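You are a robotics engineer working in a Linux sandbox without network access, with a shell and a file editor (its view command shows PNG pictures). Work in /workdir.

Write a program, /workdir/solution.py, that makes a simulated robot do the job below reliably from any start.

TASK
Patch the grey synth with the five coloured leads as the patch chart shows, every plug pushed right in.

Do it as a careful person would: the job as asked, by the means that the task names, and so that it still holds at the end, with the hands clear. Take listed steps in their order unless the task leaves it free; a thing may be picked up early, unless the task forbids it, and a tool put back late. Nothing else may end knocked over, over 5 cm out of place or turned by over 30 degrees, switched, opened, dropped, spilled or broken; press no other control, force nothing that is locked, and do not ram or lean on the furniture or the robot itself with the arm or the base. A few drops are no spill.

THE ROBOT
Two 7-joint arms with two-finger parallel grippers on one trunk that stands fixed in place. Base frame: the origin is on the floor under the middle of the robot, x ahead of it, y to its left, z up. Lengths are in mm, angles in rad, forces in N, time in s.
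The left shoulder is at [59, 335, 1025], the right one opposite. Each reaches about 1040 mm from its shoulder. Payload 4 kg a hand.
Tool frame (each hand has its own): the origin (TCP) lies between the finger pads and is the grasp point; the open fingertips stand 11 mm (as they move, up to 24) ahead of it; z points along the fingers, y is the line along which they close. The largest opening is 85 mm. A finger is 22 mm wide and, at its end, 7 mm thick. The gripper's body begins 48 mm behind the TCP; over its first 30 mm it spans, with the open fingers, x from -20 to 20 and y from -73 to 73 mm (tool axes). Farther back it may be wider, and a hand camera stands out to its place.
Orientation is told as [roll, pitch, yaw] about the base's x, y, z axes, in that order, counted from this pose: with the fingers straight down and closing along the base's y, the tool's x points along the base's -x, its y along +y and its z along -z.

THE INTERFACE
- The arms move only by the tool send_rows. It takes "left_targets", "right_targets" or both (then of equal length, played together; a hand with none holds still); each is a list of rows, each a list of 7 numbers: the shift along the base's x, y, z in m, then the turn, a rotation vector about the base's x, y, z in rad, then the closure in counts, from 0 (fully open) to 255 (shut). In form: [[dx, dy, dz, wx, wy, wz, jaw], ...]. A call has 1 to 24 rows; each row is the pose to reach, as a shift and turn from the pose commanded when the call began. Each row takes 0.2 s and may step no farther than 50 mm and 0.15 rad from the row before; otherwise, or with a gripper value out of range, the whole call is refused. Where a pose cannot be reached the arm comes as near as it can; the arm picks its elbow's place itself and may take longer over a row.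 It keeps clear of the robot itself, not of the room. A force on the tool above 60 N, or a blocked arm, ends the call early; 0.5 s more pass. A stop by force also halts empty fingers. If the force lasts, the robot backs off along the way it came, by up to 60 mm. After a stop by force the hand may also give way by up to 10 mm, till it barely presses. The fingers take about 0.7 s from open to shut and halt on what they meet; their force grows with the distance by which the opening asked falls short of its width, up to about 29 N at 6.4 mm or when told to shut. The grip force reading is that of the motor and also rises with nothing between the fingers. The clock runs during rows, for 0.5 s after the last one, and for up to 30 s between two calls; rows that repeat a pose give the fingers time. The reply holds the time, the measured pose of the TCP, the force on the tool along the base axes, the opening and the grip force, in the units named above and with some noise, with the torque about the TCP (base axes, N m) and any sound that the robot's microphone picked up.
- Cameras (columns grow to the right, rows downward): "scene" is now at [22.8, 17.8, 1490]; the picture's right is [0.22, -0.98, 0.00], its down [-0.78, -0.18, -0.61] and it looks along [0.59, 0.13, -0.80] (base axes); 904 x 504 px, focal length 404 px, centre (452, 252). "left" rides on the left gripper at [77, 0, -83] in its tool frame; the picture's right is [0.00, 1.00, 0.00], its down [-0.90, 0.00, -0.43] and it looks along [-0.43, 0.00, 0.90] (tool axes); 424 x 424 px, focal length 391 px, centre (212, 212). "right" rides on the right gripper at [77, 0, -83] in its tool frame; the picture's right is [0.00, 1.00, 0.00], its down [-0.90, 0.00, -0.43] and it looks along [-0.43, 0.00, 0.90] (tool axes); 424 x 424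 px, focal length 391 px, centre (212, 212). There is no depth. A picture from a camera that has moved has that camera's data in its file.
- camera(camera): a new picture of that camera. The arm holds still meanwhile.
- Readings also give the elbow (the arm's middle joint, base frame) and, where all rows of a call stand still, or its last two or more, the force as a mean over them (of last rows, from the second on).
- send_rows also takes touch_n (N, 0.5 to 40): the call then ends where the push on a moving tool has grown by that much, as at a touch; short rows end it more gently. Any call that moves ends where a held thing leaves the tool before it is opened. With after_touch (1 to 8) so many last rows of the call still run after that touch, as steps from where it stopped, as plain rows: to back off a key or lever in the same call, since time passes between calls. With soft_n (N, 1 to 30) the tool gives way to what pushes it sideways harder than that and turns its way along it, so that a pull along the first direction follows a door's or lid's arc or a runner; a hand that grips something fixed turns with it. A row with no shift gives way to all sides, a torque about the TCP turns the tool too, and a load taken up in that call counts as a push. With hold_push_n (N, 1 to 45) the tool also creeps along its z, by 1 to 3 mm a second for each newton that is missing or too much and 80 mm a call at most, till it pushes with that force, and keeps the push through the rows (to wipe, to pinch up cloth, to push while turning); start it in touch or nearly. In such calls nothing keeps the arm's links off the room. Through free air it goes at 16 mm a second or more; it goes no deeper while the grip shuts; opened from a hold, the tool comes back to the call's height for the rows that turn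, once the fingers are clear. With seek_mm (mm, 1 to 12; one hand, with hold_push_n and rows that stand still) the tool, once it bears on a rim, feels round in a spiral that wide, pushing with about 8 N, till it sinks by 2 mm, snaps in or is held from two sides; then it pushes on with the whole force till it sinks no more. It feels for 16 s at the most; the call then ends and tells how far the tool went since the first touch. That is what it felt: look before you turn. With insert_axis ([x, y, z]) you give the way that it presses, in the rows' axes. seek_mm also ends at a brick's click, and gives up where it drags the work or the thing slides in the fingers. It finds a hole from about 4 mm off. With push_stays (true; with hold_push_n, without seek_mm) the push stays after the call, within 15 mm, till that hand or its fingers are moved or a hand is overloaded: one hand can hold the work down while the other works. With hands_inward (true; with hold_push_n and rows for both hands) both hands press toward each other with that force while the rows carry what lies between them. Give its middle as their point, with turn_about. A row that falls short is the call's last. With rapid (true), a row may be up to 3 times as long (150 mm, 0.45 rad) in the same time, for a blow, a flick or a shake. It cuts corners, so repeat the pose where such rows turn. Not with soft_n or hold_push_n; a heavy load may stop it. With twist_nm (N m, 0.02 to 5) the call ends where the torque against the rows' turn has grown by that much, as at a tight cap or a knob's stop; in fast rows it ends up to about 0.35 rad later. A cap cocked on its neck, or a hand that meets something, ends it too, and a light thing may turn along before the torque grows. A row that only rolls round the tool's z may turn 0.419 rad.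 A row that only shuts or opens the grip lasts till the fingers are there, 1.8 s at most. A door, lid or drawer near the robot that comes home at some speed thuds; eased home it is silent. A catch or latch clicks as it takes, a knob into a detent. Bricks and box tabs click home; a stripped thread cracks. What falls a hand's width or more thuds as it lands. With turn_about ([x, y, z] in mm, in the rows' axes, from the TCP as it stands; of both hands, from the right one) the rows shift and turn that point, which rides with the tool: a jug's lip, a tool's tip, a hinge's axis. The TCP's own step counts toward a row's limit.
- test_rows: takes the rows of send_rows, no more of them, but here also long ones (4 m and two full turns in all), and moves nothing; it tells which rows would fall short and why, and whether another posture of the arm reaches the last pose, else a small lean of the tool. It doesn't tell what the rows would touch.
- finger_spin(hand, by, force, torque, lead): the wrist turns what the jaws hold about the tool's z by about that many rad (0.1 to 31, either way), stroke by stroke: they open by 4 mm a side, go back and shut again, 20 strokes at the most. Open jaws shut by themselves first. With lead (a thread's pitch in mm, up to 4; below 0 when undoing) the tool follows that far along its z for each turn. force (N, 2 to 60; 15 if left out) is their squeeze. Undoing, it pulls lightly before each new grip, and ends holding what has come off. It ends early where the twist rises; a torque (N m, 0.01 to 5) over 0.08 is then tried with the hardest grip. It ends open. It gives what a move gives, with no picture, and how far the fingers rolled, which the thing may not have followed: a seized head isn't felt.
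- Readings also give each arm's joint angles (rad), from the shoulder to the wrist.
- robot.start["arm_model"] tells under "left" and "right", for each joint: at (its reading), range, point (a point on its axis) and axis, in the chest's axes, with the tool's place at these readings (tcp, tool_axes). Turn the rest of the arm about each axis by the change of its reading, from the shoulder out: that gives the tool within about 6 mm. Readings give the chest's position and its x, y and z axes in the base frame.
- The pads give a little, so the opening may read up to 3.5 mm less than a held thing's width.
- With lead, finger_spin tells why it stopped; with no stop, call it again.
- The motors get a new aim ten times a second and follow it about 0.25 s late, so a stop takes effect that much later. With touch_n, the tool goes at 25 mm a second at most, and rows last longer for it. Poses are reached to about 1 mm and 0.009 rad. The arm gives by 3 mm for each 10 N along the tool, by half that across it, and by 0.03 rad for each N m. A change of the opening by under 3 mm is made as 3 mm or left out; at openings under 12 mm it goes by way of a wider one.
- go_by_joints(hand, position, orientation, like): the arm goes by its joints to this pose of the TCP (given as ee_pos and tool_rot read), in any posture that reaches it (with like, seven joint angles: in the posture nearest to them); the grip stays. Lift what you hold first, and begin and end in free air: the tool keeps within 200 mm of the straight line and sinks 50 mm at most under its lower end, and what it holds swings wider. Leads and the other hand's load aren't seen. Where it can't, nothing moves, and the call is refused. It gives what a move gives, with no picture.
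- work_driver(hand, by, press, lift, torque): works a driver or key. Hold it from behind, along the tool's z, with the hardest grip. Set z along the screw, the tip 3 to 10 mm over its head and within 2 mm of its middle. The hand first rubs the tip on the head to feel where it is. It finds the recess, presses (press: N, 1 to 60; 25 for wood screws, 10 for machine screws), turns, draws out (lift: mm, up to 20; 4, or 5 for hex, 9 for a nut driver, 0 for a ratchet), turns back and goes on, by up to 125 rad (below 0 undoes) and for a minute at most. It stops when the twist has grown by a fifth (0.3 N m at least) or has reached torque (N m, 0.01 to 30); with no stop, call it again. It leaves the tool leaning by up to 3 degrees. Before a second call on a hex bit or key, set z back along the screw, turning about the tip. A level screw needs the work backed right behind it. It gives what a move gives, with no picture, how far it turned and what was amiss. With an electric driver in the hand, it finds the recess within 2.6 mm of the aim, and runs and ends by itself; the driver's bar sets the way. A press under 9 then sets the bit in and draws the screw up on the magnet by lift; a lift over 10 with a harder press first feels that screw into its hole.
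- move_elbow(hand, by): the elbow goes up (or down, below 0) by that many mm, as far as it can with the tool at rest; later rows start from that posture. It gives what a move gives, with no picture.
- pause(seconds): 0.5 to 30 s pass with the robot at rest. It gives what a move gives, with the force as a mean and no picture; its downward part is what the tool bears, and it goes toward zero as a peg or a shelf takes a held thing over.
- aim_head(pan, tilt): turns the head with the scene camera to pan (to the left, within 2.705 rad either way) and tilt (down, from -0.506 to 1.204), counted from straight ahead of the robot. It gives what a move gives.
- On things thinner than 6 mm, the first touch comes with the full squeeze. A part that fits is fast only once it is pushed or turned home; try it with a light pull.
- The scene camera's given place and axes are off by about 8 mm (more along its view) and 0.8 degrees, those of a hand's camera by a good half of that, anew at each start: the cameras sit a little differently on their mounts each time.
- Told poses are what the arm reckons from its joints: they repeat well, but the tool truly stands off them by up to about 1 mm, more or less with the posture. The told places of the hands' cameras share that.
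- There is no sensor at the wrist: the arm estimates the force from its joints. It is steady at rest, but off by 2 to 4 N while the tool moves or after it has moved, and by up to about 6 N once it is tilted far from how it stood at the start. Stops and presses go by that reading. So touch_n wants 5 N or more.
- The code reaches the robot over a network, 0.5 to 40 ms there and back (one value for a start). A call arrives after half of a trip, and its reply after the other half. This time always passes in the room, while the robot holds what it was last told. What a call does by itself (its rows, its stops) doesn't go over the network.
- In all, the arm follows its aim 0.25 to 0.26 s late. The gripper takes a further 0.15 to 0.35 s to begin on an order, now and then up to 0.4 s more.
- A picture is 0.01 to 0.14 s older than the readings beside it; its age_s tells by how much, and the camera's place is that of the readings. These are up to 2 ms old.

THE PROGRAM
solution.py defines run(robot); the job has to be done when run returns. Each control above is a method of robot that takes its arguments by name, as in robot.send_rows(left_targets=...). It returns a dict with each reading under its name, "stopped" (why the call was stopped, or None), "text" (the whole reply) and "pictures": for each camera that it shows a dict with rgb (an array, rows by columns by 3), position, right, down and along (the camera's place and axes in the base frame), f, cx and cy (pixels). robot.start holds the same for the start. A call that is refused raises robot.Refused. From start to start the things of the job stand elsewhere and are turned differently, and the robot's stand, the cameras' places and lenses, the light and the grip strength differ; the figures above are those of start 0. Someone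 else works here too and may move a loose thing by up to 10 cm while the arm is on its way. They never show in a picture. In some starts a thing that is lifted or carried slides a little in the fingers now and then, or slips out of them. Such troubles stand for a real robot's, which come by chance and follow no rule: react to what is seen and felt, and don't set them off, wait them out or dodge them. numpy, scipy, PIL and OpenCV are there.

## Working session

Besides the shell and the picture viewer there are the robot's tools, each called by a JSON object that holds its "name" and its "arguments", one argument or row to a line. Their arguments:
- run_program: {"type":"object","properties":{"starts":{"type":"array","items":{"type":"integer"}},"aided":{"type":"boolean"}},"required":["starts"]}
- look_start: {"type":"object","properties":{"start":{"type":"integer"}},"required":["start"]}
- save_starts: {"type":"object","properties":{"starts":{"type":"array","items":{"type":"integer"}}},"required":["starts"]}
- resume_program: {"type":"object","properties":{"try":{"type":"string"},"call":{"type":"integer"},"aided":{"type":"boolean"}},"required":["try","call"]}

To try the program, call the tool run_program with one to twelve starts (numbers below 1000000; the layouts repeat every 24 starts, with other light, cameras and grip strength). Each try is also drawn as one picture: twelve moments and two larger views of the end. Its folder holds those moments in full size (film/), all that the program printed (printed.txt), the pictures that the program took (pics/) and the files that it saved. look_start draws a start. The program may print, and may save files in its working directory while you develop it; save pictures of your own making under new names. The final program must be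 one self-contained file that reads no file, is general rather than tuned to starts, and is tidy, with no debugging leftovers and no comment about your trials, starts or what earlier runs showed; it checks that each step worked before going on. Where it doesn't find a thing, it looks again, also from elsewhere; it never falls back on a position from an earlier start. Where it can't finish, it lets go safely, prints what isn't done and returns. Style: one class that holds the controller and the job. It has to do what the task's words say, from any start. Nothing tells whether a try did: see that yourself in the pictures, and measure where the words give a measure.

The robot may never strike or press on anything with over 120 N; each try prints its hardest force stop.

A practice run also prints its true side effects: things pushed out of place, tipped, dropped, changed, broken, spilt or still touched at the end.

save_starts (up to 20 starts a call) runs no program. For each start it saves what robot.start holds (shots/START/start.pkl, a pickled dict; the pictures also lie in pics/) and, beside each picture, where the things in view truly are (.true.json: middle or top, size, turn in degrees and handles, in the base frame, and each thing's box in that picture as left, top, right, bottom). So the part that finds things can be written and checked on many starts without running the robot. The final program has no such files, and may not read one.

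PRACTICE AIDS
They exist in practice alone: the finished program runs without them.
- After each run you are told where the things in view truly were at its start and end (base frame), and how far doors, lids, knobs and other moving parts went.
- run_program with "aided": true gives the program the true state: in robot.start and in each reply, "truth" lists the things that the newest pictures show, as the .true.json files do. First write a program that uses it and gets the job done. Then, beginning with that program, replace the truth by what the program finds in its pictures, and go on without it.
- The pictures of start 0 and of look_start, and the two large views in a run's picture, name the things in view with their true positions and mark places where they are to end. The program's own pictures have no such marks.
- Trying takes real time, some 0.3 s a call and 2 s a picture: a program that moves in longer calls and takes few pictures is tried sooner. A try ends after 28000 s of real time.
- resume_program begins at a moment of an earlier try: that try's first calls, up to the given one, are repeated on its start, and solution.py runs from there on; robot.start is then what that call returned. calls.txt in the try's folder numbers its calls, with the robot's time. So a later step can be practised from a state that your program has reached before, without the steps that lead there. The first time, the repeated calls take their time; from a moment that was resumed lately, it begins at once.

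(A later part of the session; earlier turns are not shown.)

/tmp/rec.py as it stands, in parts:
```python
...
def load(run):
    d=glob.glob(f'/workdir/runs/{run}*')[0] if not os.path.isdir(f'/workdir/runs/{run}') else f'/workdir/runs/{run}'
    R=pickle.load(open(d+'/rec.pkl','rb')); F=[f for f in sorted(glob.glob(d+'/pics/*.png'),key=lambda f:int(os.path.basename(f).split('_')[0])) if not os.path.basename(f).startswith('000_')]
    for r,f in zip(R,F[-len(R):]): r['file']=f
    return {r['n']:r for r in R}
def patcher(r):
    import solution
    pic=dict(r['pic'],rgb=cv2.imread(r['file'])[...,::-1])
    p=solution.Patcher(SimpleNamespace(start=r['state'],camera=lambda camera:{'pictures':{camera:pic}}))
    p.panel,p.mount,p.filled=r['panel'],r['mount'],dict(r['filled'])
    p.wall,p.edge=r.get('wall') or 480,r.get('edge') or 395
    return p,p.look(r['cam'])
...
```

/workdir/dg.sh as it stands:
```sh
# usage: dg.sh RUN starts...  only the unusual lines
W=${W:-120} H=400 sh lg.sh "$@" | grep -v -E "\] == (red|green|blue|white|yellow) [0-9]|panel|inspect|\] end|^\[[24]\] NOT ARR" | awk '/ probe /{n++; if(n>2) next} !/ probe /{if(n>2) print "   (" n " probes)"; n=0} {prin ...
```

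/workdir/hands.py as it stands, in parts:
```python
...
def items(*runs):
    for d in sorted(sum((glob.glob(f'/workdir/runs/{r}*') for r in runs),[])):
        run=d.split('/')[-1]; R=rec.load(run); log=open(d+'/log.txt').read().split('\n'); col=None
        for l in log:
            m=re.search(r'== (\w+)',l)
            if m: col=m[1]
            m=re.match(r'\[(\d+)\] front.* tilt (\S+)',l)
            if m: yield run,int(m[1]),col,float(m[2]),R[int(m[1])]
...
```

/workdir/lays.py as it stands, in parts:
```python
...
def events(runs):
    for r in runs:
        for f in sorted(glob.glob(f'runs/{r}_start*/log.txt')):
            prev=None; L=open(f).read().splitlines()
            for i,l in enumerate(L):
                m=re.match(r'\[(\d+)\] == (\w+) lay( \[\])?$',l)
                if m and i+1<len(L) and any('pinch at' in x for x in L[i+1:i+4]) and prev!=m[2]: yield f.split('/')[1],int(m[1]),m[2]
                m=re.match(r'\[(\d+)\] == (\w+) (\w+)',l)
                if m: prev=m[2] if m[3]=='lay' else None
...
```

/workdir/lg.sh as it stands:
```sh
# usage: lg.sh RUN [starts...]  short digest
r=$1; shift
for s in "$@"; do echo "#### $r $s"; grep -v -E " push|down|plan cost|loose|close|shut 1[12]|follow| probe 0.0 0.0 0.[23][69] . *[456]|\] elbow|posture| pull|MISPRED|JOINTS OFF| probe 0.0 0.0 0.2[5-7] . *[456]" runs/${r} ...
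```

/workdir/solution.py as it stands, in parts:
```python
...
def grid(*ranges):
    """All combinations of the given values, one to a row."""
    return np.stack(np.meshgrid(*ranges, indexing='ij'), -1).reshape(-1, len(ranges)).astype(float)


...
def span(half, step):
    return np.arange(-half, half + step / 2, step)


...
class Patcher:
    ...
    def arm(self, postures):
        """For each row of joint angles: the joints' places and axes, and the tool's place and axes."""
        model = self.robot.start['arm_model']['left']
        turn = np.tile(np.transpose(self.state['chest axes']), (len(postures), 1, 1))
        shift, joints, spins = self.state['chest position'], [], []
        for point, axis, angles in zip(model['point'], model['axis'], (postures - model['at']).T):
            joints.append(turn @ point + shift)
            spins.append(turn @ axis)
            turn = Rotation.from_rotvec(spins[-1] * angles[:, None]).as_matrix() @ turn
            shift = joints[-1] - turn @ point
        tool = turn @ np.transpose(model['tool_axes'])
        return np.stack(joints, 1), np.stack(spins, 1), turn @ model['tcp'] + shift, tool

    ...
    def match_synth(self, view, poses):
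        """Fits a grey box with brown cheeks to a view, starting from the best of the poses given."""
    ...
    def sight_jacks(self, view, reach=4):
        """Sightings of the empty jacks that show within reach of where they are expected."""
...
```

{"name": "run_program", "arguments": {
  "starts": [1028,1051,1072,2408,3601,4802,7211,9613,12018,24022,48006,96009]
}}

```text
start 1028: the program ran to its end; ended at 892 s after 426 calls; force stops 0; side effects: none; picture: runs/029_start1028/film.png
truly, at the start (base frame, mm): green patch lead middle [514.0, 380.0, 733.0]; green plug middle [607.0, 371.0, 736.0], turned -108.0 degrees; green plug middle [594.0, 331.0, 736.0], turned -108.0 degrees; red patch lead middle [558.0, 203.0, 734.0]; red plug middle [639.0, 252.0, 736.0], turned -72.0 degrees; red plug middle [651.0, 211.0, 736.0], turned -70.0 degrees; white patch lead middle [569.0, 195.0, 735.0]; white plug middle [658.0, 160.0, 736.0], turned -121.0 degrees; white plug middle [629.0, 126.0, 736.0], turned -127.0 degrees; yellow patch lead middle [468.0, -17.0, 733.0]; yellow plug middle [527.0, 56.0, 736.0], turned -52.0 degrees; yellow plug middle [553.0, 23.0, 736.0], turned -52.0 degrees; blue patch lead middle [566.0, -62.0, 733.0]; blue plug middle [648.0, -15.0, 736.0], turned -74.0 degrees; blue plug middle [660.0, -56.0, 736.0], turned -74.0 degrees; model head middle [511.0, -256.0, 740.0], turned -60.0 degrees
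truly, at the end (base frame, mm): green patch lead middle [613.0, 108.0, 765.0]; green plug middle [699.0, 146.0, 767.0], turned -88.0 degrees; green plug middle [700.0, 89.0, 802.0], turned -88.0 degrees; red patch lead middle [611.0, 225.0, 766.0]; red plug middle [695.0, 279.0, 802.0], turned -88.0 degrees; red plug middle [698.0, 184.0, 767.0], turned -88.0 degrees; white patch lead middle [621.0, 39.0, 764.0]; white plug middle [702.0, 32.0, 767.0], turned -88.0 degrees; white plug middle [702.0, 51.0, 802.0], turned -88.0 degrees; yellow patch lead middle [615.0, 183.0, 766.0]; yellow plug middle [695.0, 260.0, 767.0], turned -88.0 degrees; yellow plug middle [699.0, 127.0, 802.0], turned -88.0 degrees; blue patch lead middle [615.0, 145.0, 779.0]; blue plug middle [700.0, 108.0, 767.0], turned -89.0 degrees; blue plug middle [698.0, 165.0, 802.0], turned 92.0 degrees; model hip block middle [515.0, -360.0, 742.0], turned -78.0 degrees
filled 10 time 891.8 attempts 11

start 1051: the program ran to its end; ended at 918 s after 436 calls; force stops 0; side effects: none; picture: runs/029_start1051/film.png
truly, at the start (base frame, mm): green patch lead middle [516.0, 381.0, 733.0]; green plug middle [605.0, 353.0, 736.0], turned -120.0 degrees; green plug middle [584.0, 317.0, 736.0], turned -120.0 degrees; red patch lead middle [429.0, 256.0, 733.0]; red plug middle [522.0, 243.0, 736.0], turned -111.0 degrees; red plug middle [507.0, 204.0, 736.0], turned -111.0 degrees; white patch lead middle [450.0, 86.0, 733.0]; white plug middle [536.0, 125.0, 736.0], turned -78.0 degrees; white plug middle [544.0, 84.0, 736.0], turned -78.0 degrees; yellow patch lead middle [454.0, 8.0, 733.0]; yellow plug middle [542.0, 40.0, 736.0], turned -83.0 degrees; yellow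 plug middle [547.0, -2.0, 736.0], turned -83.0 degrees; blue patch lead middle [568.0, -125.0, 733.0]; blue plug middle [662.0, -127.0, 736.0], turned -104.0 degrees; blue plug middle [651.0, -168.0, 736.0], turned -104.0 degrees; lamp arm middle [558.0, -238.0, 759.0], turned -100.0 degrees
truly, at the end (base frame, mm): green patch lead middle [500.0, 62.0, 776.0]; green plug middle [586.0, 37.0, 802.0], turned 88.0 degrees; green plug middle [588.0, 94.0, 767.0], turned -92.0 degrees; red patch lead middle [507.0, 189.0, 789.0]; red plug middle [590.0, 133.0, 767.0], turned -92.0 degrees; red plug middle [593.0, 227.0, 802.0], turned 88.0 degrees; white patch lead middle [498.0, -1.0, 764.0]; white plug middle [585.0, 0.0, 802.0], turned -92.0 degrees; white plug middle [584.0, -20.0, 767.0], turned -92.0 degrees; yellow patch lead middle [506.0, 139.0, 783.0]; yellow plug middle [588.0, 75.0, 802.0], turned 88.0 degrees; yellow plug middle [592.0, 208.0, 767.0], turned -92.0 degrees; blue patch lead middle [516.0, 108.0, 769.0]; blue plug middle [589.0, 113.0, 802.0], turned 88.0 degrees; blue plug middle [587.0, 57.0, 767.0], turned -92.0 degrees; model hip block middle [465.0, -360.0, 742.0], turned -78.0 degrees
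filled 10 time 917.7 attempts 11

start 1072: the program ran to its end; ended at 54 s after 25 calls; force stops 0; side effects: none; picture: runs/029_start1072/film.png
truly, at the start (base frame, mm): green patch lead middle [573.0, 386.0, 733.0]; green plug middle [666.0, 375.0, 736.0], turned -109.0 degrees; green plug middle [652.0, 335.0, 736.0], turned -109.0 degrees; red patch lead middle [462.0, 271.0, 733.0]; red plug middle [553.0, 245.0, 736.0], turned -119.0 degrees; red plug middle [532.0, 209.0, 736.0], turned -119.0 degrees; white patch lead middle [438.0, 120.0, 733.0]; white plug middle [530.0, 136.0, 736.0], turned -93.0 degrees; white plug middle [529.0, 94.0, 736.0], turned -93.0 degrees; yellow patch lead middle [561.0, -124.0, 733.0]; yellow plug middle [627.0, -57.0, 736.0], turned -58.0 degrees; yellow plug middle [650.0, -93.0, 736.0], turned -58.0 degrees; blue patch lead middle [467.0, -146.0, 733.0]; blue plug middle [531.0, -78.0, 736.0], turned -56.0 degrees; blue plug middle [554.0, -113.0, 736.0], turned -57.0 degrees; model head middle [461.0, -255.0, 740.0], turned -60.0 degrees
truly, at the end (base frame, mm): green patch lead middle [573.0, 386.0, 733.0]; green plug middle [666.0, 375.0, 736.0], turned -109.0 degrees; green plug middle [652.0, 335.0, 736.0], turned -109.0 degrees; red patch lead middle [462.0, 271.0, 733.0]; red plug middle [553.0, 245.0, 736.0], turned -119.0 degrees; red plug middle [532.0, 209.0, 736.0], turned -119.0 degrees; white patch lead middle [438.0, 120.0, 733.0]; white plug middle [530.0, 136.0, 736.0], turned -93.0 degrees; white plug middle [529.0, 94.0, 736.0], turned -93.0 degrees; yellow patch lead middle [561.0, -124.0, 733.0]; yellow plug middle [627.0, -57.0, 736.0], turned -58.0 degrees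; yellow plug middle [650.0, -93.0, 736.0], turned -58.0 degrees; blue patch lead middle [467.0, -146.0, 733.0]; blue plug middle [531.0, -78.0, 736.0], turned -56.0 degrees; blue plug middle [554.0, -113.0, 736.0], turned -57.0 degrees; model hip block middle [465.0, -360.0, 742.0], turned -78.0 degrees
Not done: the synth was not found. Leads not patched: red, yellow, green, blue, white.
filled 0 time 53.9 attempts 0

start 2408: the program ran to its end; ended at 1077 s after 517 calls; force stops 0; side effects: none; picture: runs/029_start2408/film.png
truly, at the start (base frame, mm): green patch lead middle [596.0, 414.0, 733.0]; green plug middle [687.0, 392.0, 736.0], turned -116.0 degrees; green plug middle [668.0, 354.0, 736.0], turned -116.0 degrees; red patch lead middle [494.0, 269.0, 733.0]; red plug middle [585.0, 295.0, 736.0], turned -87.0 degrees; red plug middle [585.0, 253.0, 736.0], turned -84.0 degrees; white patch lead middle [461.0, 182.0, 733.0]; white plug middle [551.0, 188.0, 736.0], turned -95.0 degrees; white plug middle [553.0, 174.0, 736.0], turned -87.0 degrees; yellow patch lead middle [509.0, 97.0, 736.0]; yellow plug middle [593.0, 111.0, 737.0], turned 108.0 degrees; yellow plug middle [602.0, 85.0, 736.0], turned 77.0 degrees; blue patch lead middle [517.0, 23.0, 733.0]; blue plug middle [616.0, 3.0, 736.0], turned -110.0 degrees; blue plug middle [586.0, -27.0, 736.0], turned -106.0 degrees; model head middle [511.0, -206.0, 740.0], turned -60.0 degrees
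truly, at the end (base frame, mm): green patch lead middle [599.0, 127.0, 783.0]; green plug middle [679.0, 87.0, 802.0], turned 78.0 degrees; green plug middle [691.0, 142.0, 767.0], turned -101.0 degrees; red patch lead middle [627.0, 248.0, 789.0]; red plug middle [698.0, 179.0, 767.0], turned -102.0 degrees; red plug middle [717.0, 272.0, 802.0], turned 79.0 degrees; white patch lead middle [586.0, 63.0, 765.0]; white plug middle [672.0, 49.0, 802.0], turned -102.0 degrees; white plug middle [668.0, 30.0, 767.0], turned -101.0 degrees; yellow patch lead middle [627.0, 199.0, 774.0]; yellow plug middle [713.0, 254.0, 767.0], turned 79.0 degrees; yellow plug middle [687.0, 124.0, 802.0], turned 78.0 degrees; blue patch lead middle [602.0, 149.0, 768.0]; blue plug middle [683.0, 105.0, 767.0], turned 78.0 degrees; blue plug middle [694.0, 161.0, 802.0], turned -102.0 degrees; model hip block middle [515.0, -310.0, 742.0], turned -78.0 degrees
Not done: the yellow plug cannot be got at. Leads not patched: none.
filled 10 time 1077.2 attempts 13

start 3601: the program ran to its end; ended at 878 s after 414 calls; force stops 0; side effects: none; picture: runs/029_start3601/film.png
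truly, at the start (base frame, mm): green patch lead middle [603.0, 371.0, 733.0]; green plug middle [693.0, 398.0, 736.0], turned -85.0 degrees; green plug middle [696.0, 357.0, 736.0], turned -85.0 degrees; red patch lead middle [508.0, 251.0, 733.0]; red plug middle [602.0, 258.0, 736.0], turned -99.0 degrees; red plug middle [595.0, 217.0, 736.0], turned -99.0 degrees; white patch lead middle [515.0, 157.0, 733.0]; white plug middle [605.0, 129.0, 736.0], turned -120.0 degrees; white plug middle [584.0, 93.0, 736.0], turned -120.0 degrees; yellow patch lead middle [488.0, 26.0, 733.0]; yellow plug middle [579.0, 51.0, 736.0], turned -87.0 degrees; yellow plug middle [581.0, 9.0, 736.0], turned -87.0 degrees; blue patch lead middle [483.0, -102.0, 733.0]; blue plug middle [576.0, -87.0, 736.0], turned -94.0 degrees; blue plug middle [573.0, -129.0, 736.0], turned -94.0 degrees; model head middle [511.0, -255.0, 740.0], turned -60.0 degrees
truly, at the end (base frame, mm): green patch lead middle [574.0, 73.0, 780.0]; green plug middle [656.0, 37.0, 802.0], turned 81.0 degrees; green plug middle [665.0, 93.0, 767.0], turned -99.0 degrees; red patch lead middle [597.0, 195.0, 787.0]; red plug middle [672.0, 130.0, 767.0], turned -99.0 degrees; red plug middle [687.0, 224.0, 802.0], turned 81.0 degrees; white patch lead middle [563.0, 1.0, 775.0]; white plug middle [647.0, -20.0, 767.0], turned -99.0 degrees; white plug middle [650.0, -1.0, 802.0], turned 81.0 degrees; yellow patch lead middle [590.0, 148.0, 784.0]; yellow plug middle [662.0, 74.0, 802.0], turned 81.0 degrees; yellow plug middle [684.0, 205.0, 767.0], turned -99.0 degrees; blue patch lead middle [579.0, 104.0, 764.0]; blue plug middle [668.0, 112.0, 802.0], turned -100.0 degrees; blue plug middle [659.0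, 55.0, 767.0], turned -99.0 degrees; model hip block middle [515.0, -360.0, 742.0], turned -78.0 degrees
filled 10 time 878.5 attempts 11

start 4802: the program ran to its end; ended at 871 s after 417 calls; force stops 0; side effects: none; picture: runs/029_start4802/film.png
truly, at the start (base frame, mm): green patch lead middle [613.0, 293.0, 733.0]; green plug middle [703.0, 320.0, 736.0], turned -86.0 degrees; green plug middle [706.0, 278.0, 736.0], turned -86.0 degrees; red patch lead middle [463.0, 220.0, 733.0]; red plug middle [557.0, 223.0, 736.0], turned -101.0 degrees; red plug middle [549.0, 182.0, 736.0], turned -101.0 degrees; white patch lead middle [490.0, 142.0, 733.0]; white plug middle [583.0, 137.0, 736.0], turned -106.0 degrees; white plug middle [572.0, 96.0, 736.0], turned -106.0 degrees; yellow patch lead middle [488.0, 61.0, 733.0]; yellow plug middle [581.0, 46.0, 736.0], turned -112.0 degrees; yellow plug middle [565.0, 7.0, 736.0], turned -112.0 degrees; blue patch lead middle [504.0, -106.0, 733.0]; blue plug middle [590.0, -67.0, 736.0], turned -79.0 degrees; blue plug middle [598.0, -109.0, 736.0], turned -79.0 degrees; model head middle [511.0, -255.0, 740.0], turned -60.0 degrees
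truly, at the end (base frame, mm): green patch lead middle [606.0, -2.0, 767.0]; green plug middle [683.0, 49.0, 767.0], turned -76.0 degrees; green plug middle [697.0, -6.0, 802.0], turned -76.0 degrees; red patch lead middle [581.0, 116.0, 789.0]; red plug middle [674.0, 86.0, 767.0], turned -76.0 degrees; red plug middle [650.0, 178.0, 802.0], turned 105.0 degrees; white patch lead middle [624.0, -69.0, 763.0]; white plug middle [706.0, -43.0, 802.0], turned -76.0 degrees; white plug middle [711.0, -62.0, 767.0], turned -76.0 degrees; yellow patch lead middle [588.0, 78.0, 781.0]; yellow plug middle [688.0, 31.0, 802.0], turned -76.0 degrees; yellow plug middle [655.0, 159.0, 767.0], turned 104.0 degrees; blue patch lead middle [601.0, 13.0, 771.0]; blue plug middle [692.0, 12.0, 767.0], turned 105.0 degrees; blue plug middle [678.0, 67.0, 802.0], turned -76.0 degrees; model hip block middle [515.0, -360.0, 742.0], turned -78.0 degrees
filled 10 time 870.9 attempts 11

start 7211: the program ran to its end; ended at 915 s after 427 calls; force stops 0; side effects: none; picture: runs/029_start7211/film.png
truly, at the start (base frame, mm): green patch lead middle [415.0, 434.0, 733.0]; green plug middle [508.0, 421.0, 736.0], turned -110.0 degrees; green plug middle [493.0, 382.0, 736.0], turned -110.0 degrees; red patch lead middle [567.0, 458.0, 733.0]; red plug middle [661.0, 448.0, 736.0], turned -109.0 degrees; red plug middle [647.0, 408.0, 736.0], turned -109.0 degrees; white patch lead middle [430.0, 222.0, 733.0]; white plug middle [521.0, 245.0, 736.0], turned -89.0 degrees; white plug middle [522.0, 203.0, 736.0], turned -89.0 degrees; yellow patch lead middle [405.0, 116.0, 733.0]; yellow plug middle [497.0, 139.0, 736.0], turned -89.0 degrees; yellow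 plug middle [498.0, 97.0, 736.0], turned -89.0 degrees; blue patch lead middle [466.0, -39.0, 733.0]; blue plug middle [544.0, 14.0, 736.0], turned -69.0 degrees; blue plug middle [559.0, -25.0, 736.0], turned -69.0 degrees; model head middle [461.0, -156.0, 740.0], turned -60.0 degrees
truly, at the end (base frame, mm): green patch lead middle [520.0, 157.0, 763.0]; green plug middle [611.0, 179.0, 767.0], turned -99.0 degrees; green plug middle [603.0, 122.0, 802.0], turned -99.0 degrees; red patch lead middle [542.0, 281.0, 791.0]; red plug middle [617.0, 216.0, 767.0], turned -99.0 degrees; red plug middle [631.0, 310.0, 802.0], turned 82.0 degrees; white patch lead middle [510.0, 94.0, 765.0]; white plug middle [597.0, 85.0, 802.0], turned -99.0 degrees; white plug middle [594.0, 66.0, 767.0], turned -98.0 degrees; yellow patch lead middle [536.0, 233.0, 765.0]; yellow plug middle [628.0, 291.0, 767.0], turned -99.0 degrees; yellow plug middle [608.0, 160.0, 802.0], turned -99.0 degrees; blue patch lead middle [525.0, 185.0, 763.0]; blue plug middle [614.0, 198.0, 802.0], turned -99.0 degrees; blue plug middle [605.0, 141.0, 767.0], turned -99.0 degrees; model hip block middle [465.0, -260.0, 742.0], turned -78.0 degrees
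filled 10 time 914.9 attempts 11

start 9613: the program ran to its end; ended at 885 s after 408 calls; force stops 0; side effects: none; picture: runs/029_start9613/film.png
truly, at the start (base frame, mm): green patch lead middle [591.0, 366.0, 733.0]; green plug middle [676.0, 406.0, 736.0], turned -78.0 degrees; green plug middle [685.0, 365.0, 736.0], turned -78.0 degrees; red patch lead middle [525.0, 209.0, 733.0]; red plug middle [601.0, 263.0, 736.0], turned -68.0 degrees; red plug middle [617.0, 224.0, 736.0], turned -68.0 degrees; white patch lead middle [484.0, 87.0, 734.0]; white plug middle [553.0, 151.0, 736.0], turned -58.0 degrees; white plug middle [574.0, 115.0, 736.0], turned -63.0 degrees; yellow patch lead middle [538.0, 50.0, 733.0]; yellow plug middle [632.0, 55.0, 736.0], turned -100.0 degrees; yellow plug middle [625.0, 13.0, 736.0], turned -100.0 degrees; blue patch lead middle [612.0, -125.0, 733.0]; blue plug middle [705.0, -136.0, 736.0], turned -110.0 degrees; blue plug middle [691.0, -175.0, 736.0], turned -110.0 degrees
truly, at the end (base frame, mm): green patch lead middle [604.0, 103.0, 774.0]; green plug middle [686.0, 67.0, 802.0], turned 79.0 degrees; green plug middle [696.0, 123.0, 767.0], turned -101.0 degrees; red patch lead middle [631.0, 228.0, 789.0]; red plug middle [703.0, 160.0, 767.0], turned -101.0 degrees; red plug middle [721.0, 253.0, 802.0], turned 79.0 degrees; white patch lead middle [593.0, 42.0, 765.0]; white plug middle [679.0, 29.0, 802.0], turned -101.0 degrees; white plug middle [675.0, 11.0, 767.0], turned -101.0 degrees; yellow patch lead middle [622.0, 177.0, 768.0]; yellow plug middle [717.0, 235.0, 767.0], turned -100.0 degrees; yellow plug middle [693.0, 104.0, 802.0], turned -101.0 degrees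; blue patch lead middle [614.0, 141.0, 779.0]; blue plug middle [690.0, 85.0, 767.0], turned -101.0 degrees; blue plug middle [700.0, 141.0, 802.0], turned 80.0 degrees; model hip block middle [515.0, -360.0, 742.0], turned -78.0 degrees
filled 10 time 885.0 attempts 11

start 12018: the program ran to its end; ended at 890 s after 418 calls; force stops 0; side effects: none; picture: runs/029_start12018/film.png
truly, at the start (base frame, mm): green patch lead middle [612.0, 479.0, 733.0]; green plug middle [706.0, 477.0, 736.0], turned -104.0 degrees; green plug middle [696.0, 436.0, 736.0], turned -104.0 degrees; red patch lead middle [464.0, 318.0, 733.0]; red plug middle [557.0, 327.0, 736.0], turned -98.0 degrees; red plug middle [552.0, 285.0, 736.0], turned -98.0 degrees; white patch lead middle [456.0, 226.0, 733.0]; white plug middle [548.0, 246.0, 736.0], turned -90.0 degrees; white plug middle [548.0, 204.0, 736.0], turned -90.0 degrees; yellow patch lead middle [457.0, 108.0, 733.0]; yellow plug middle [547.0, 137.0, 736.0], turned -85.0 degrees; yellow plug middle [550.0, 95.0, 736.0], turned -85.0 degrees; blue patch lead middle [534.0, -31.0, 733.0]; blue plug middle [626.0, -13.0, 736.0], turned -92.0 degrees; blue plug middle [624.0, -55.0, 736.0], turned -92.0 degrees; model head middle [511.0, -155.0, 740.0], turned -60.0 degrees
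truly, at the end (base frame, mm): green patch lead middle [588.0, 107.0, 783.0]; green plug middle [678.0, 101.0, 802.0], turned 101.0 degrees; green plug middle [667.0, 157.0, 767.0], turned -79.0 degrees; red patch lead middle [563.0, 221.0, 777.0]; red plug middle [641.0, 287.0, 802.0], turned -79.0 degrees; red plug middle [659.0, 194.0, 767.0], turned -79.0 degrees; white patch lead middle [601.0, 43.0, 764.0]; white plug middle [685.0, 64.0, 802.0], turned -79.0 degrees; white plug middle [689.0, 45.0, 767.0], turned -79.0 degrees; yellow patch lead middle [576.0, 181.0, 774.0]; yellow plug middle [670.0, 138.0, 802.0], turned 101.0 degrees; yellow plug middle [644.0, 268.0, 767.0], turned -79.0 degrees; blue patch lead middle [583.0, 138.0, 762.0]; blue plug middle [663.0, 175.0, 802.0], turned -79.0 degrees; blue plug middle [674.0, 119.0, 767.0], turned -79.0 degrees; model hip block middle [515.0, -260.0, 742.0], turned -78.0 degrees
filled 10 time 890.4 attempts 11

start 24022: the program ran to its end; ended at 879 s after 420 calls; force stops 0; side effects: none; picture: runs/029_start24022/film.png
truly, at the start (base frame, mm): green patch lead middle [582.0, 416.0, 733.0]; green plug middle [675.0, 402.0, 736.0], turned -111.0 degrees; green plug middle [660.0, 363.0, 736.0], turned -111.0 degrees; red patch lead middle [590.0, 292.0, 733.0]; red plug middle [679.0, 322.0, 736.0], turned -84.0 degrees; red plug middle [684.0, 281.0, 736.0], turned -84.0 degrees; white patch lead middle [560.0, 132.0, 733.0]; white plug middle [648.0, 163.0, 736.0], turned -83.0 degrees; white plug middle [653.0, 122.0, 736.0], turned -83.0 degrees; yellow patch lead middle [485.0, 82.0, 733.0]; yellow plug middle [575.0, 55.0, 736.0], turned -120.0 degrees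; yellow plug middle [554.0, 19.0, 736.0], turned -120.0 degrees; blue patch lead middle [459.0, -16.0, 733.0]; blue plug middle [547.0, -50.0, 736.0], turned -124.0 degrees; blue plug middle [524.0, -84.0, 736.0], turned -124.0 degrees; lamp arm middle [609.0, -237.0, 759.0], turned -100.0 degrees
truly, at the end (base frame, mm): green patch lead middle [609.0, 35.0, 763.0]; green plug middle [695.0, 69.0, 767.0], turned -90.0 degrees; green plug middle [695.0, 12.0, 802.0], turned -90.0 degrees; red patch lead middle [610.0, 156.0, 765.0]; red plug middle [696.0, 202.0, 802.0], turned -90.0 degrees; red plug middle [695.0, 107.0, 767.0], turned -90.0 degrees; white patch lead middle [608.0, -30.0, 764.0]; white plug middle [695.0, -26.0, 802.0], turned -91.0 degrees; white plug middle [695.0, -45.0, 767.0], turned -90.0 degrees; yellow patch lead middle [613.0, 112.0, 765.0]; yellow plug middle [696.0, 183.0, 767.0], turned -90.0 degrees; yellow plug middle [695.0, 50.0, 802.0], turned -90.0 degrees; blue patch lead middle [609.0, 62.0, 763.0]; blue plug middle [695.0, 88.0, 802.0], turned -90.0 degrees; blue plug middle [695.0, 31.0, 767.0], turned -90.0 degrees; model hip block middle [515.0, -360.0, 742.0], turned -78.0 degrees
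filled 10 time 879.0 attempts 11

start 48006: the program ran to its end; ended at 890 s after 423 calls; force stops 0; side effects: none; picture: runs/029_start48006/film.png
truly, at the start (base frame, mm): green patch lead middle [517.0, 470.0, 733.0]; green plug middle [606.0, 439.0, 736.0], turned -122.0 degrees; green plug middle [583.0, 403.0, 736.0], turned -122.0 degrees; red patch lead middle [460.0, 318.0, 733.0]; red plug middle [553.0, 306.0, 736.0], turned -111.0 degrees; red plug middle [538.0, 266.0, 736.0], turned -111.0 degrees; white patch lead middle [462.0, 134.0, 733.0]; white plug middle [545.0, 176.0, 736.0], turned -76.0 degrees; white plug middle [556.0, 135.0, 736.0], turned -76.0 degrees; yellow patch lead middle [440.0, 48.0, 733.0]; yellow plug middle [527.0, 86.0, 736.0], turned -79.0 degrees; yellow plug middle [534.0, 45.0, 736.0], turned -79.0 degrees; blue patch lead middle [556.0, -84.0, 733.0]; blue plug middle [649.0, -71.0, 736.0], turned -95.0 degrees; blue plug middle [645.0, -112.0, 736.0], turned -95.0 degrees; lamp arm middle [558.0, -188.0, 759.0], turned -100.0 degrees
truly, at the end (base frame, mm): green patch lead middle [516.0, 92.0, 783.0]; green plug middle [600.0, 62.0, 802.0], turned 86.0 degrees; green plug middle [604.0, 119.0, 767.0], turned -94.0 degrees; red patch lead middle [522.0, 208.0, 780.0]; red plug middle [614.0, 252.0, 802.0], turned -94.0 degrees; red plug middle [607.0, 157.0, 767.0], turned -94.0 degrees; white patch lead middle [511.0, 18.0, 774.0]; white plug middle [596.0, 5.0, 767.0], turned -94.0 degrees; white plug middle [598.0, 24.0, 802.0], turned 86.0 degrees; yellow patch lead middle [523.0, 167.0, 776.0]; yellow plug middle [603.0, 100.0, 802.0], turned 86.0 degrees; yellow plug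 middle [612.0, 233.0, 767.0], turned -94.0 degrees; blue patch lead middle [517.0, 115.0, 764.0]; blue plug middle [602.0, 81.0, 767.0], turned 86.0 degrees; blue plug middle [606.0, 138.0, 802.0], turned -94.0 degrees; model hip block middle [465.0, -310.0, 742.0], turned -78.0 degrees
filled 10 time 890.5 attempts 11

start 96009: the program ran to its end; ended at 918 s after 432 calls; force stops 0; side effects: none; picture: runs/029_start96009/film.png
truly, at the start (base frame, mm): green patch lead middle [464.0, 278.0, 733.0]; green plug middle [545.0, 324.0, 736.0], turned -73.0 degrees; green plug middle [557.0, 284.0, 736.0], turned -73.0 degrees; red patch lead middle [458.0, 194.0, 734.0]; red plug middle [541.0, 240.0, 736.0], turned -74.0 degrees; red plug middle [551.0, 200.0, 736.0], turned -75.0 degrees; white patch lead middle [472.0, 137.0, 734.0]; white plug middle [566.0, 132.0, 736.0], turned -102.0 degrees; white plug middle [553.0, 92.0, 736.0], turned -104.0 degrees; yellow patch lead middle [475.0, 41.0, 733.0]; yellow plug middle [569.0, 42.0, 736.0], turned -102.0 degrees; yellow plug middle [560.0, 1.0, 736.0], turned -102.0 degrees; blue patch lead middle [474.0, -95.0, 733.0]; blue plug middle [567.0, -81.0, 736.0], turned -95.0 degrees; blue plug middle [563.0, -123.0, 736.0], turned -95.0 degrees; model head middle [511.0, -255.0, 740.0], turned -60.0 degrees
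truly, at the end (base frame, mm): green patch lead middle [577.0, 71.0, 766.0]; green plug middle [668.0, 85.0, 767.0], turned -100.0 degrees; green plug middle [658.0, 29.0, 802.0], turned -100.0 degrees; red patch lead middle [603.0, 190.0, 789.0]; red plug middle [675.0, 122.0, 767.0], turned -101.0 degrees; red plug middle [692.0, 216.0, 802.0], turned 80.0 degrees; white patch lead middle [564.0, -4.0, 775.0]; white plug middle [648.0, -27.0, 767.0], turned -100.0 degrees; white plug middle [651.0, -9.0, 802.0], turned 80.0 degrees; yellow patch lead middle [593.0, 142.0, 784.0]; yellow plug middle [665.0, 66.0, 802.0], turned 79.0 degrees; yellow plug middle [689.0, 197.0, 767.0], turned -100.0 degrees; blue patch lead middle [579.0, 92.0, 769.0]; blue plug middle [661.0, 48.0, 767.0], turned 79.0 degrees; blue plug middle [671.0, 104.0, 802.0], turned -101.0 degrees; model hip block middle [515.0, -360.0, 742.0], turned -78.0 degrees
filled 10 time 917.9 attempts 11
```

```bash
cd /workdir && cat runs/029_start1072/log.txt | cut -c1-160; cat runs/029_start1072/calls.txt | tr '\n' ';'; echo; ls runs/029_start1072/pics/*.png | tr '\n' ' '; echo; W=130 sh dg.sh 029 2408 | grep -v "pinch at"; tail -5 runs/029_start2408/log.txt | cut -c1-150; cat rec.py
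```

```text
   [2] elbow [187.2, 284.8, 1423.0] [179.0, 307.7, 1427.8] [ 0.1 -0.1  0.2] 
   [4] elbow [190.1, 280.0, 1421.8] [189.9, 280.9, 1422.0] [0.1 0.6 0. ] 
[4]    NOT ARRIVED [ 520.    200.   1010.     -3.14   -0.     -0.  ] [ 496.3   305.9  1040.6    -3.14   -0.     -0.  ] [ 0.41  0.33  0.5   1.51 -0.16  1.34 -3.0
[5]    posture 43 -> 56 [-1.   -0.02 -0.93  1.63 -0.01  1.52  0.07]
   [6] JOINTS OFF [-1.   -0.02 -0.93  1.63 -0.01  1.52  0.07] [ 0.31 -0.01  0.31  0.01 -0.   -0.   -0.01]
[15]    MISPREDICTED [ 0.91  0.73 -0.56  1.52  1.28  1.2  -1.99] [ 1.08  0.67 -0.25  1.54  1.12  1.03 -1.93]
[16]    posture 44 -> 65 [ 0.97  0.53  0.02  0.91 -0.01  1.7  -0.95]
[20]    posture -49 -> 60 [ 0.99  0.69 -0.4   1.53  1.2   1.11 -1.97]
[25] end 53.9 real 26 elbow -999 0
1 3.8 s send_rows;2 5.1 s move_elbow;3 6.2 s send_rows;4 7.1 s move_elbow;5 15.6 s go_by_joints;6 19.5 s go_by_joints;7 20.8 s send_rows;8 21.9 s aim_head;9 21.9 s camera;10 26.4 s send_rows;11 26.5 s camera;12 30.4 s send_rows;13 31.6 s aim_head;14 31.6 s camera;15 36.0 s send_rows;16 36.0 s camera;17 40.1 s go_by_joints;18 41.4 s send_rows;19 42.7 s aim_head;20 42.7 s camera;21 47.5 s go_by_joints;22 48.8 s send_rows;23 48.9 s camera;24 50.1 s send_rows;25 53.9 s send_rows;
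runs/029_start1072/pics/000_left.png runs/029_start1072/pics/000_right.png runs/029_start1072/pics/000_scene.png runs/029_start1072/pics/012_scene.png runs/029_start1072/pics/014_left.png runs/029_start1072/pics/018_scene.png runs/029_start1072/pics/020_left.png runs/029_start1072/pics/025_scene.png runs/029_start1072/pics/029_left.png 
#### 029 2408
[179] == yellow lay
[187] tow 2.7 [115. 184.] [115. 184.] [135. 219.] [277. 208.]
[199] == yellow lay
[210] tow 2.4 [249. 227.] [249. 227.] [254. 236.] [110. 257.]
[372] == white lay
[382] tow 2.7 [ 38. 235.] [ 38. 235.] [ 42. 245.] [186. 250.]
[450] probe 0.0 0.0 0.26 [ 3.75 0.48 -0.92] [-1.7 1.6 -0.6] roll 0.0
[514]    follow 5 1.09 [ 1.51 -2.05  0.22]
[514] inspect b3:5.7 b11:-4.9 g10:5.4 g5:5.7 y7:8.5 y4:-4.1 r9:7.3 r0:8.7 w13:-9.4 w6:2.0
[515]    posture -20 -> 65 [-0.05 -0.03 -0.01  1.65 -0.    1.52  0.04]
   [516] JOINTS OFF [-0.05 -0.03 -0.01  1.65 -0.    1.52  0.04] [ 0.21 -0.01  0.2   0.01  0.   -0.   -0.  ]
[517] end 1077.2 real 915 elbow -128 10
import pickle,glob,cv2,numpy as np,sys,os
from types import SimpleNamespace
def load(run):
    d=glob.glob(f'/workdir/runs/{run}*')[0] if not os.path.isdir(f'/workdir/runs/{run}') else f'/workdir/runs/{run}'
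    R=pickle.load(open(d+'/rec.pkl','rb')); F=[f for f in sorted(glob.glob(d+'/pics/*.png'),key=lambda f:int(os.path.basename(f).split('_')[0])) if not os.path.basename(f).startswith('000_')]
    for r,f in zip(R,F[-len(R):]): r['file']=f
    return {r['n']:r for r in R}
def patcher(r):
    import solution
    pic=dict(r['pic'],rgb=cv2.imread(r['file'])[...,::-1])
    p=solution.Patcher(SimpleNamespace(start=r['state'],camera=lambda camera:{'pictures':{camera:pic}}))
    p.panel,p.mount,p.filled=r['panel'],r['mount'],dict(r['filled'])
    p.wall,p.edge=r.get('wall') or 480,r.get('edge') or 395
    return p,p.look(r['cam'])
if __name__=='__main__':
    R=load(sys.argv[1])
    if len(sys.argv)==2: print(list(R)); sys.exit()
    cols,sc=int(sys.argv[2]),float(sys.argv[3]); ims=[]
    for n in map(int,sys.argv[4:]):
        n=max(k for k in R if k<=n); im=cv2.resize(cv2.imread(R[n]['file']),None,fx=sc,fy=sc,interpolation=cv2.INTER_AREA if sc<1 else cv2.INTER_CUBIC)
        im=np.clip(im*1.25,0,255).astype(np.uint8)
        cv2.putText(im,str(n),(4,14),0,0.5,(0,255,255),1); ims.append(im)
    H=max(i.shape[0] for i in ims); W=max(i.shape[1] for i in ims); m=np.zeros(((len(ims)+cols-1)//cols*H,cols*W,3),np.uint8)
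    for k,i in enumerate(ims): m[k//cols*H:k//cols*H+i.shape[0],k%cols*W:k%cols*W+i.shape[1]]=i
    cv2.imwrite('/workdir/v/a.png',m)
```

```bash
cd /workdir && python3 - <<'EOF'
import cv2,numpy as np,rec
from solution import *
P='runs/029_start1072/pics/'
a=cv2.imread(P+'012_scene.png'); b=[cv2.resize(cv2.imread(P+f),(504,504)) for f in ('014_left.png','029_left.png')]
cv2.imwrite('v/a.png',np.hstack([a,*b]))
R=rec.load('029_start1072')
for n,r in R.items(): print(n,r['cam'],r['panel'],r['wall'],r['edge'],np.round(r['pic']['position']))
anywhere = grid(np.arange(480, 880, 10), np.arange(-200, 520, 5), span(0.7, 0.07))
for n in R:
    p,v=rec.patcher(R[n])
    if R[n]['cam']=='scene': print(n,p.match_synth(v,anywhere))
    else:
        p.panel,sc=p.match_synth(v, p.panel + grid(span(40, 4), span(40, 3), span(0.16, 0.02))); print(n,p.panel,sc,len(p.sight_jacks(v,9)))
EOF
```

```text
9 scene None 455.0 None [  28.   22. 1493.]
11 left [ 594.   -148.      0.02] 490.0 334.0 [ 444. -151. 1070.]
14 scene [ 636.   -173.      0.01] 490.0 334.0 [  31.    4. 1493.]
16 left [ 592.   -149.      0.01] 491.0 336.0 [ 441. -150. 1070.]
20 scene [ 632.   -178.      0.01] 491.0 336.0 [  24.   34. 1493.]
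23 left [ 592.   -147.      0.01] 491.0 334.0 [ 442. -148. 1071.]
9 (array([ 594.  , -148.  ,    0.02]), 0.7067993)
11 [ 636.   -173.      0.01] 0.33387873 0
14 (array([ 592.  , -149.  ,    0.01]), 0.679181)
16 [ 632.   -178.      0.01] 0.37362528 0
20 (array([ 592.  , -147.  ,    0.01]), 0.7163567)
23 [ 636.   -175.      0.01] 0.34283152 0
```

View /workdir/v/a.png

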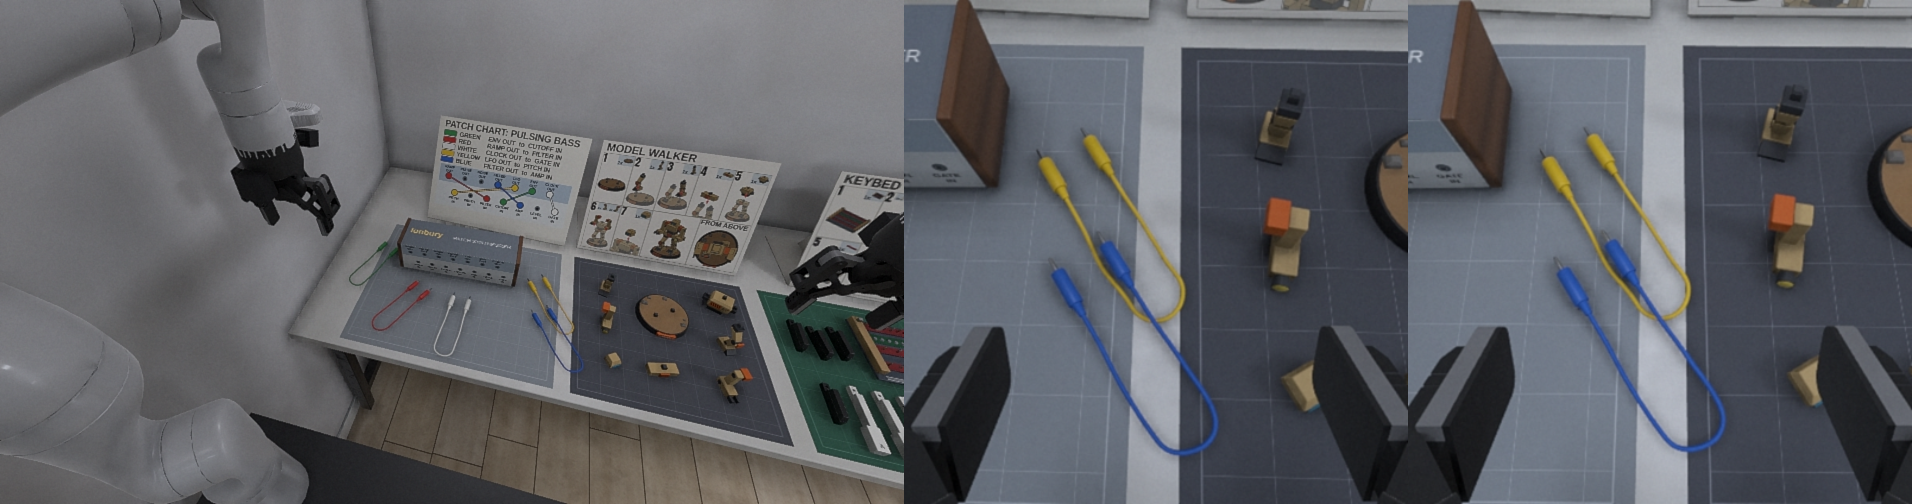

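```bash
cd /workdir && cat > t_syn.py <<'EOF'
import glob,os,pickle,sys,rec,numpy as np,multiprocessing as mp
from solution import *
anywhere = grid(np.arange(480, 880, 10), np.arange(-200, 520, 5), span(0.7, 0.07))
def work(run):
    R=rec.load(run); ns=[n for n in R if R[n]['cam']=='scene']
    if not ns: return
    later=[R[n]['panel'] for n in R if n>ns[0]+18 and R[n]['panel'] is not None]
    true=later[0] if later and '1072' not in run else np.array([612.,145,0.02])
    p,v=rec.patcher(R[ns[0]]); near=np.linalg.norm(anywhere[:,:2]-true[:2],axis=1)<70
    a=p.match_synth(v,anywhere[near]); b=p.match_synth(v,anywhere[~near&(np.linalg.norm(anywhere[:,:2]-true[:2],axis=1)>100)]); c=p.match_synth(v,anywhere)
    return run,a[1],b[1],(a[0]-true).round(2),(b[0]-true).round(2),np.linalg.norm((c[0]-true)[:2])<70
if __name__=='__main__':
    runs=[os.path.basename(d) for r in ('020','021','023','024','025','029') for d in sorted(glob.glob(f'runs/{r}_start*')) if os.path.exists(d+'/rec.pkl')]
    with mp.Pool(4) as P: res=[r for r in P.map(work,runs) if r]
    res.sort(key=lambda r:r[1]-r[2])
    for r in res[:8]: print(r[0],round(r[1],2),round(r[2],2),r[3],r[4],r[5])
    print(len(res),'true',np.percentile([r[1] for r in res],[0,10,50,100]).round(2),'false',np.percentile([r[2] for r in res],[0,50,90,100]).round(2),'wrong',[r[0] for r in res if not r[5]])
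    print('err',np.abs([r[3] for r in res]).max(0))
EOF
nproc; time python3 t_syn.py
```

```text
2
029_start1072 0.57 0.71 [-42.    14.     0.01] [ -18. -293.    0.] False
025_start66 0.63 0.57 [-16.29 -12.32   0.27] [-202.29 -237.32   -0.2 ] True
029_start96009 0.85 0.79 [-12.47 -14.23  -0.07] [-108.47  -48.23    0.84] True
025_start63 0.57 0.5 [ -8.59 -13.06   0.29] [-188.59 -216.06   -0.  ] True
020_start18 0.83 0.66 [-8.86 -4.18  0.09] [-80.86 -27.18   0.45] True
020_start13 0.91 0.73 [-4.41  4.43 -0.08] [-86.41 -19.57   0.79] True
029_start24022 0.73 0.54 [22.7  19.99  0.01] [-175.3  -126.01    0.14] True
023_start32 0.82 0.62 [-19.55  -1.17  -0.06] [ -85.55 -301.17    0.04] True
68 true [0.57 0.82 1.04 1.37] false [0.46 0.64 0.73 0.83] wrong ['029_start1072']
err [42.   27.7   0.29]
real	0m43.548s
user	1m12.761s
sys	0m11.394s
```

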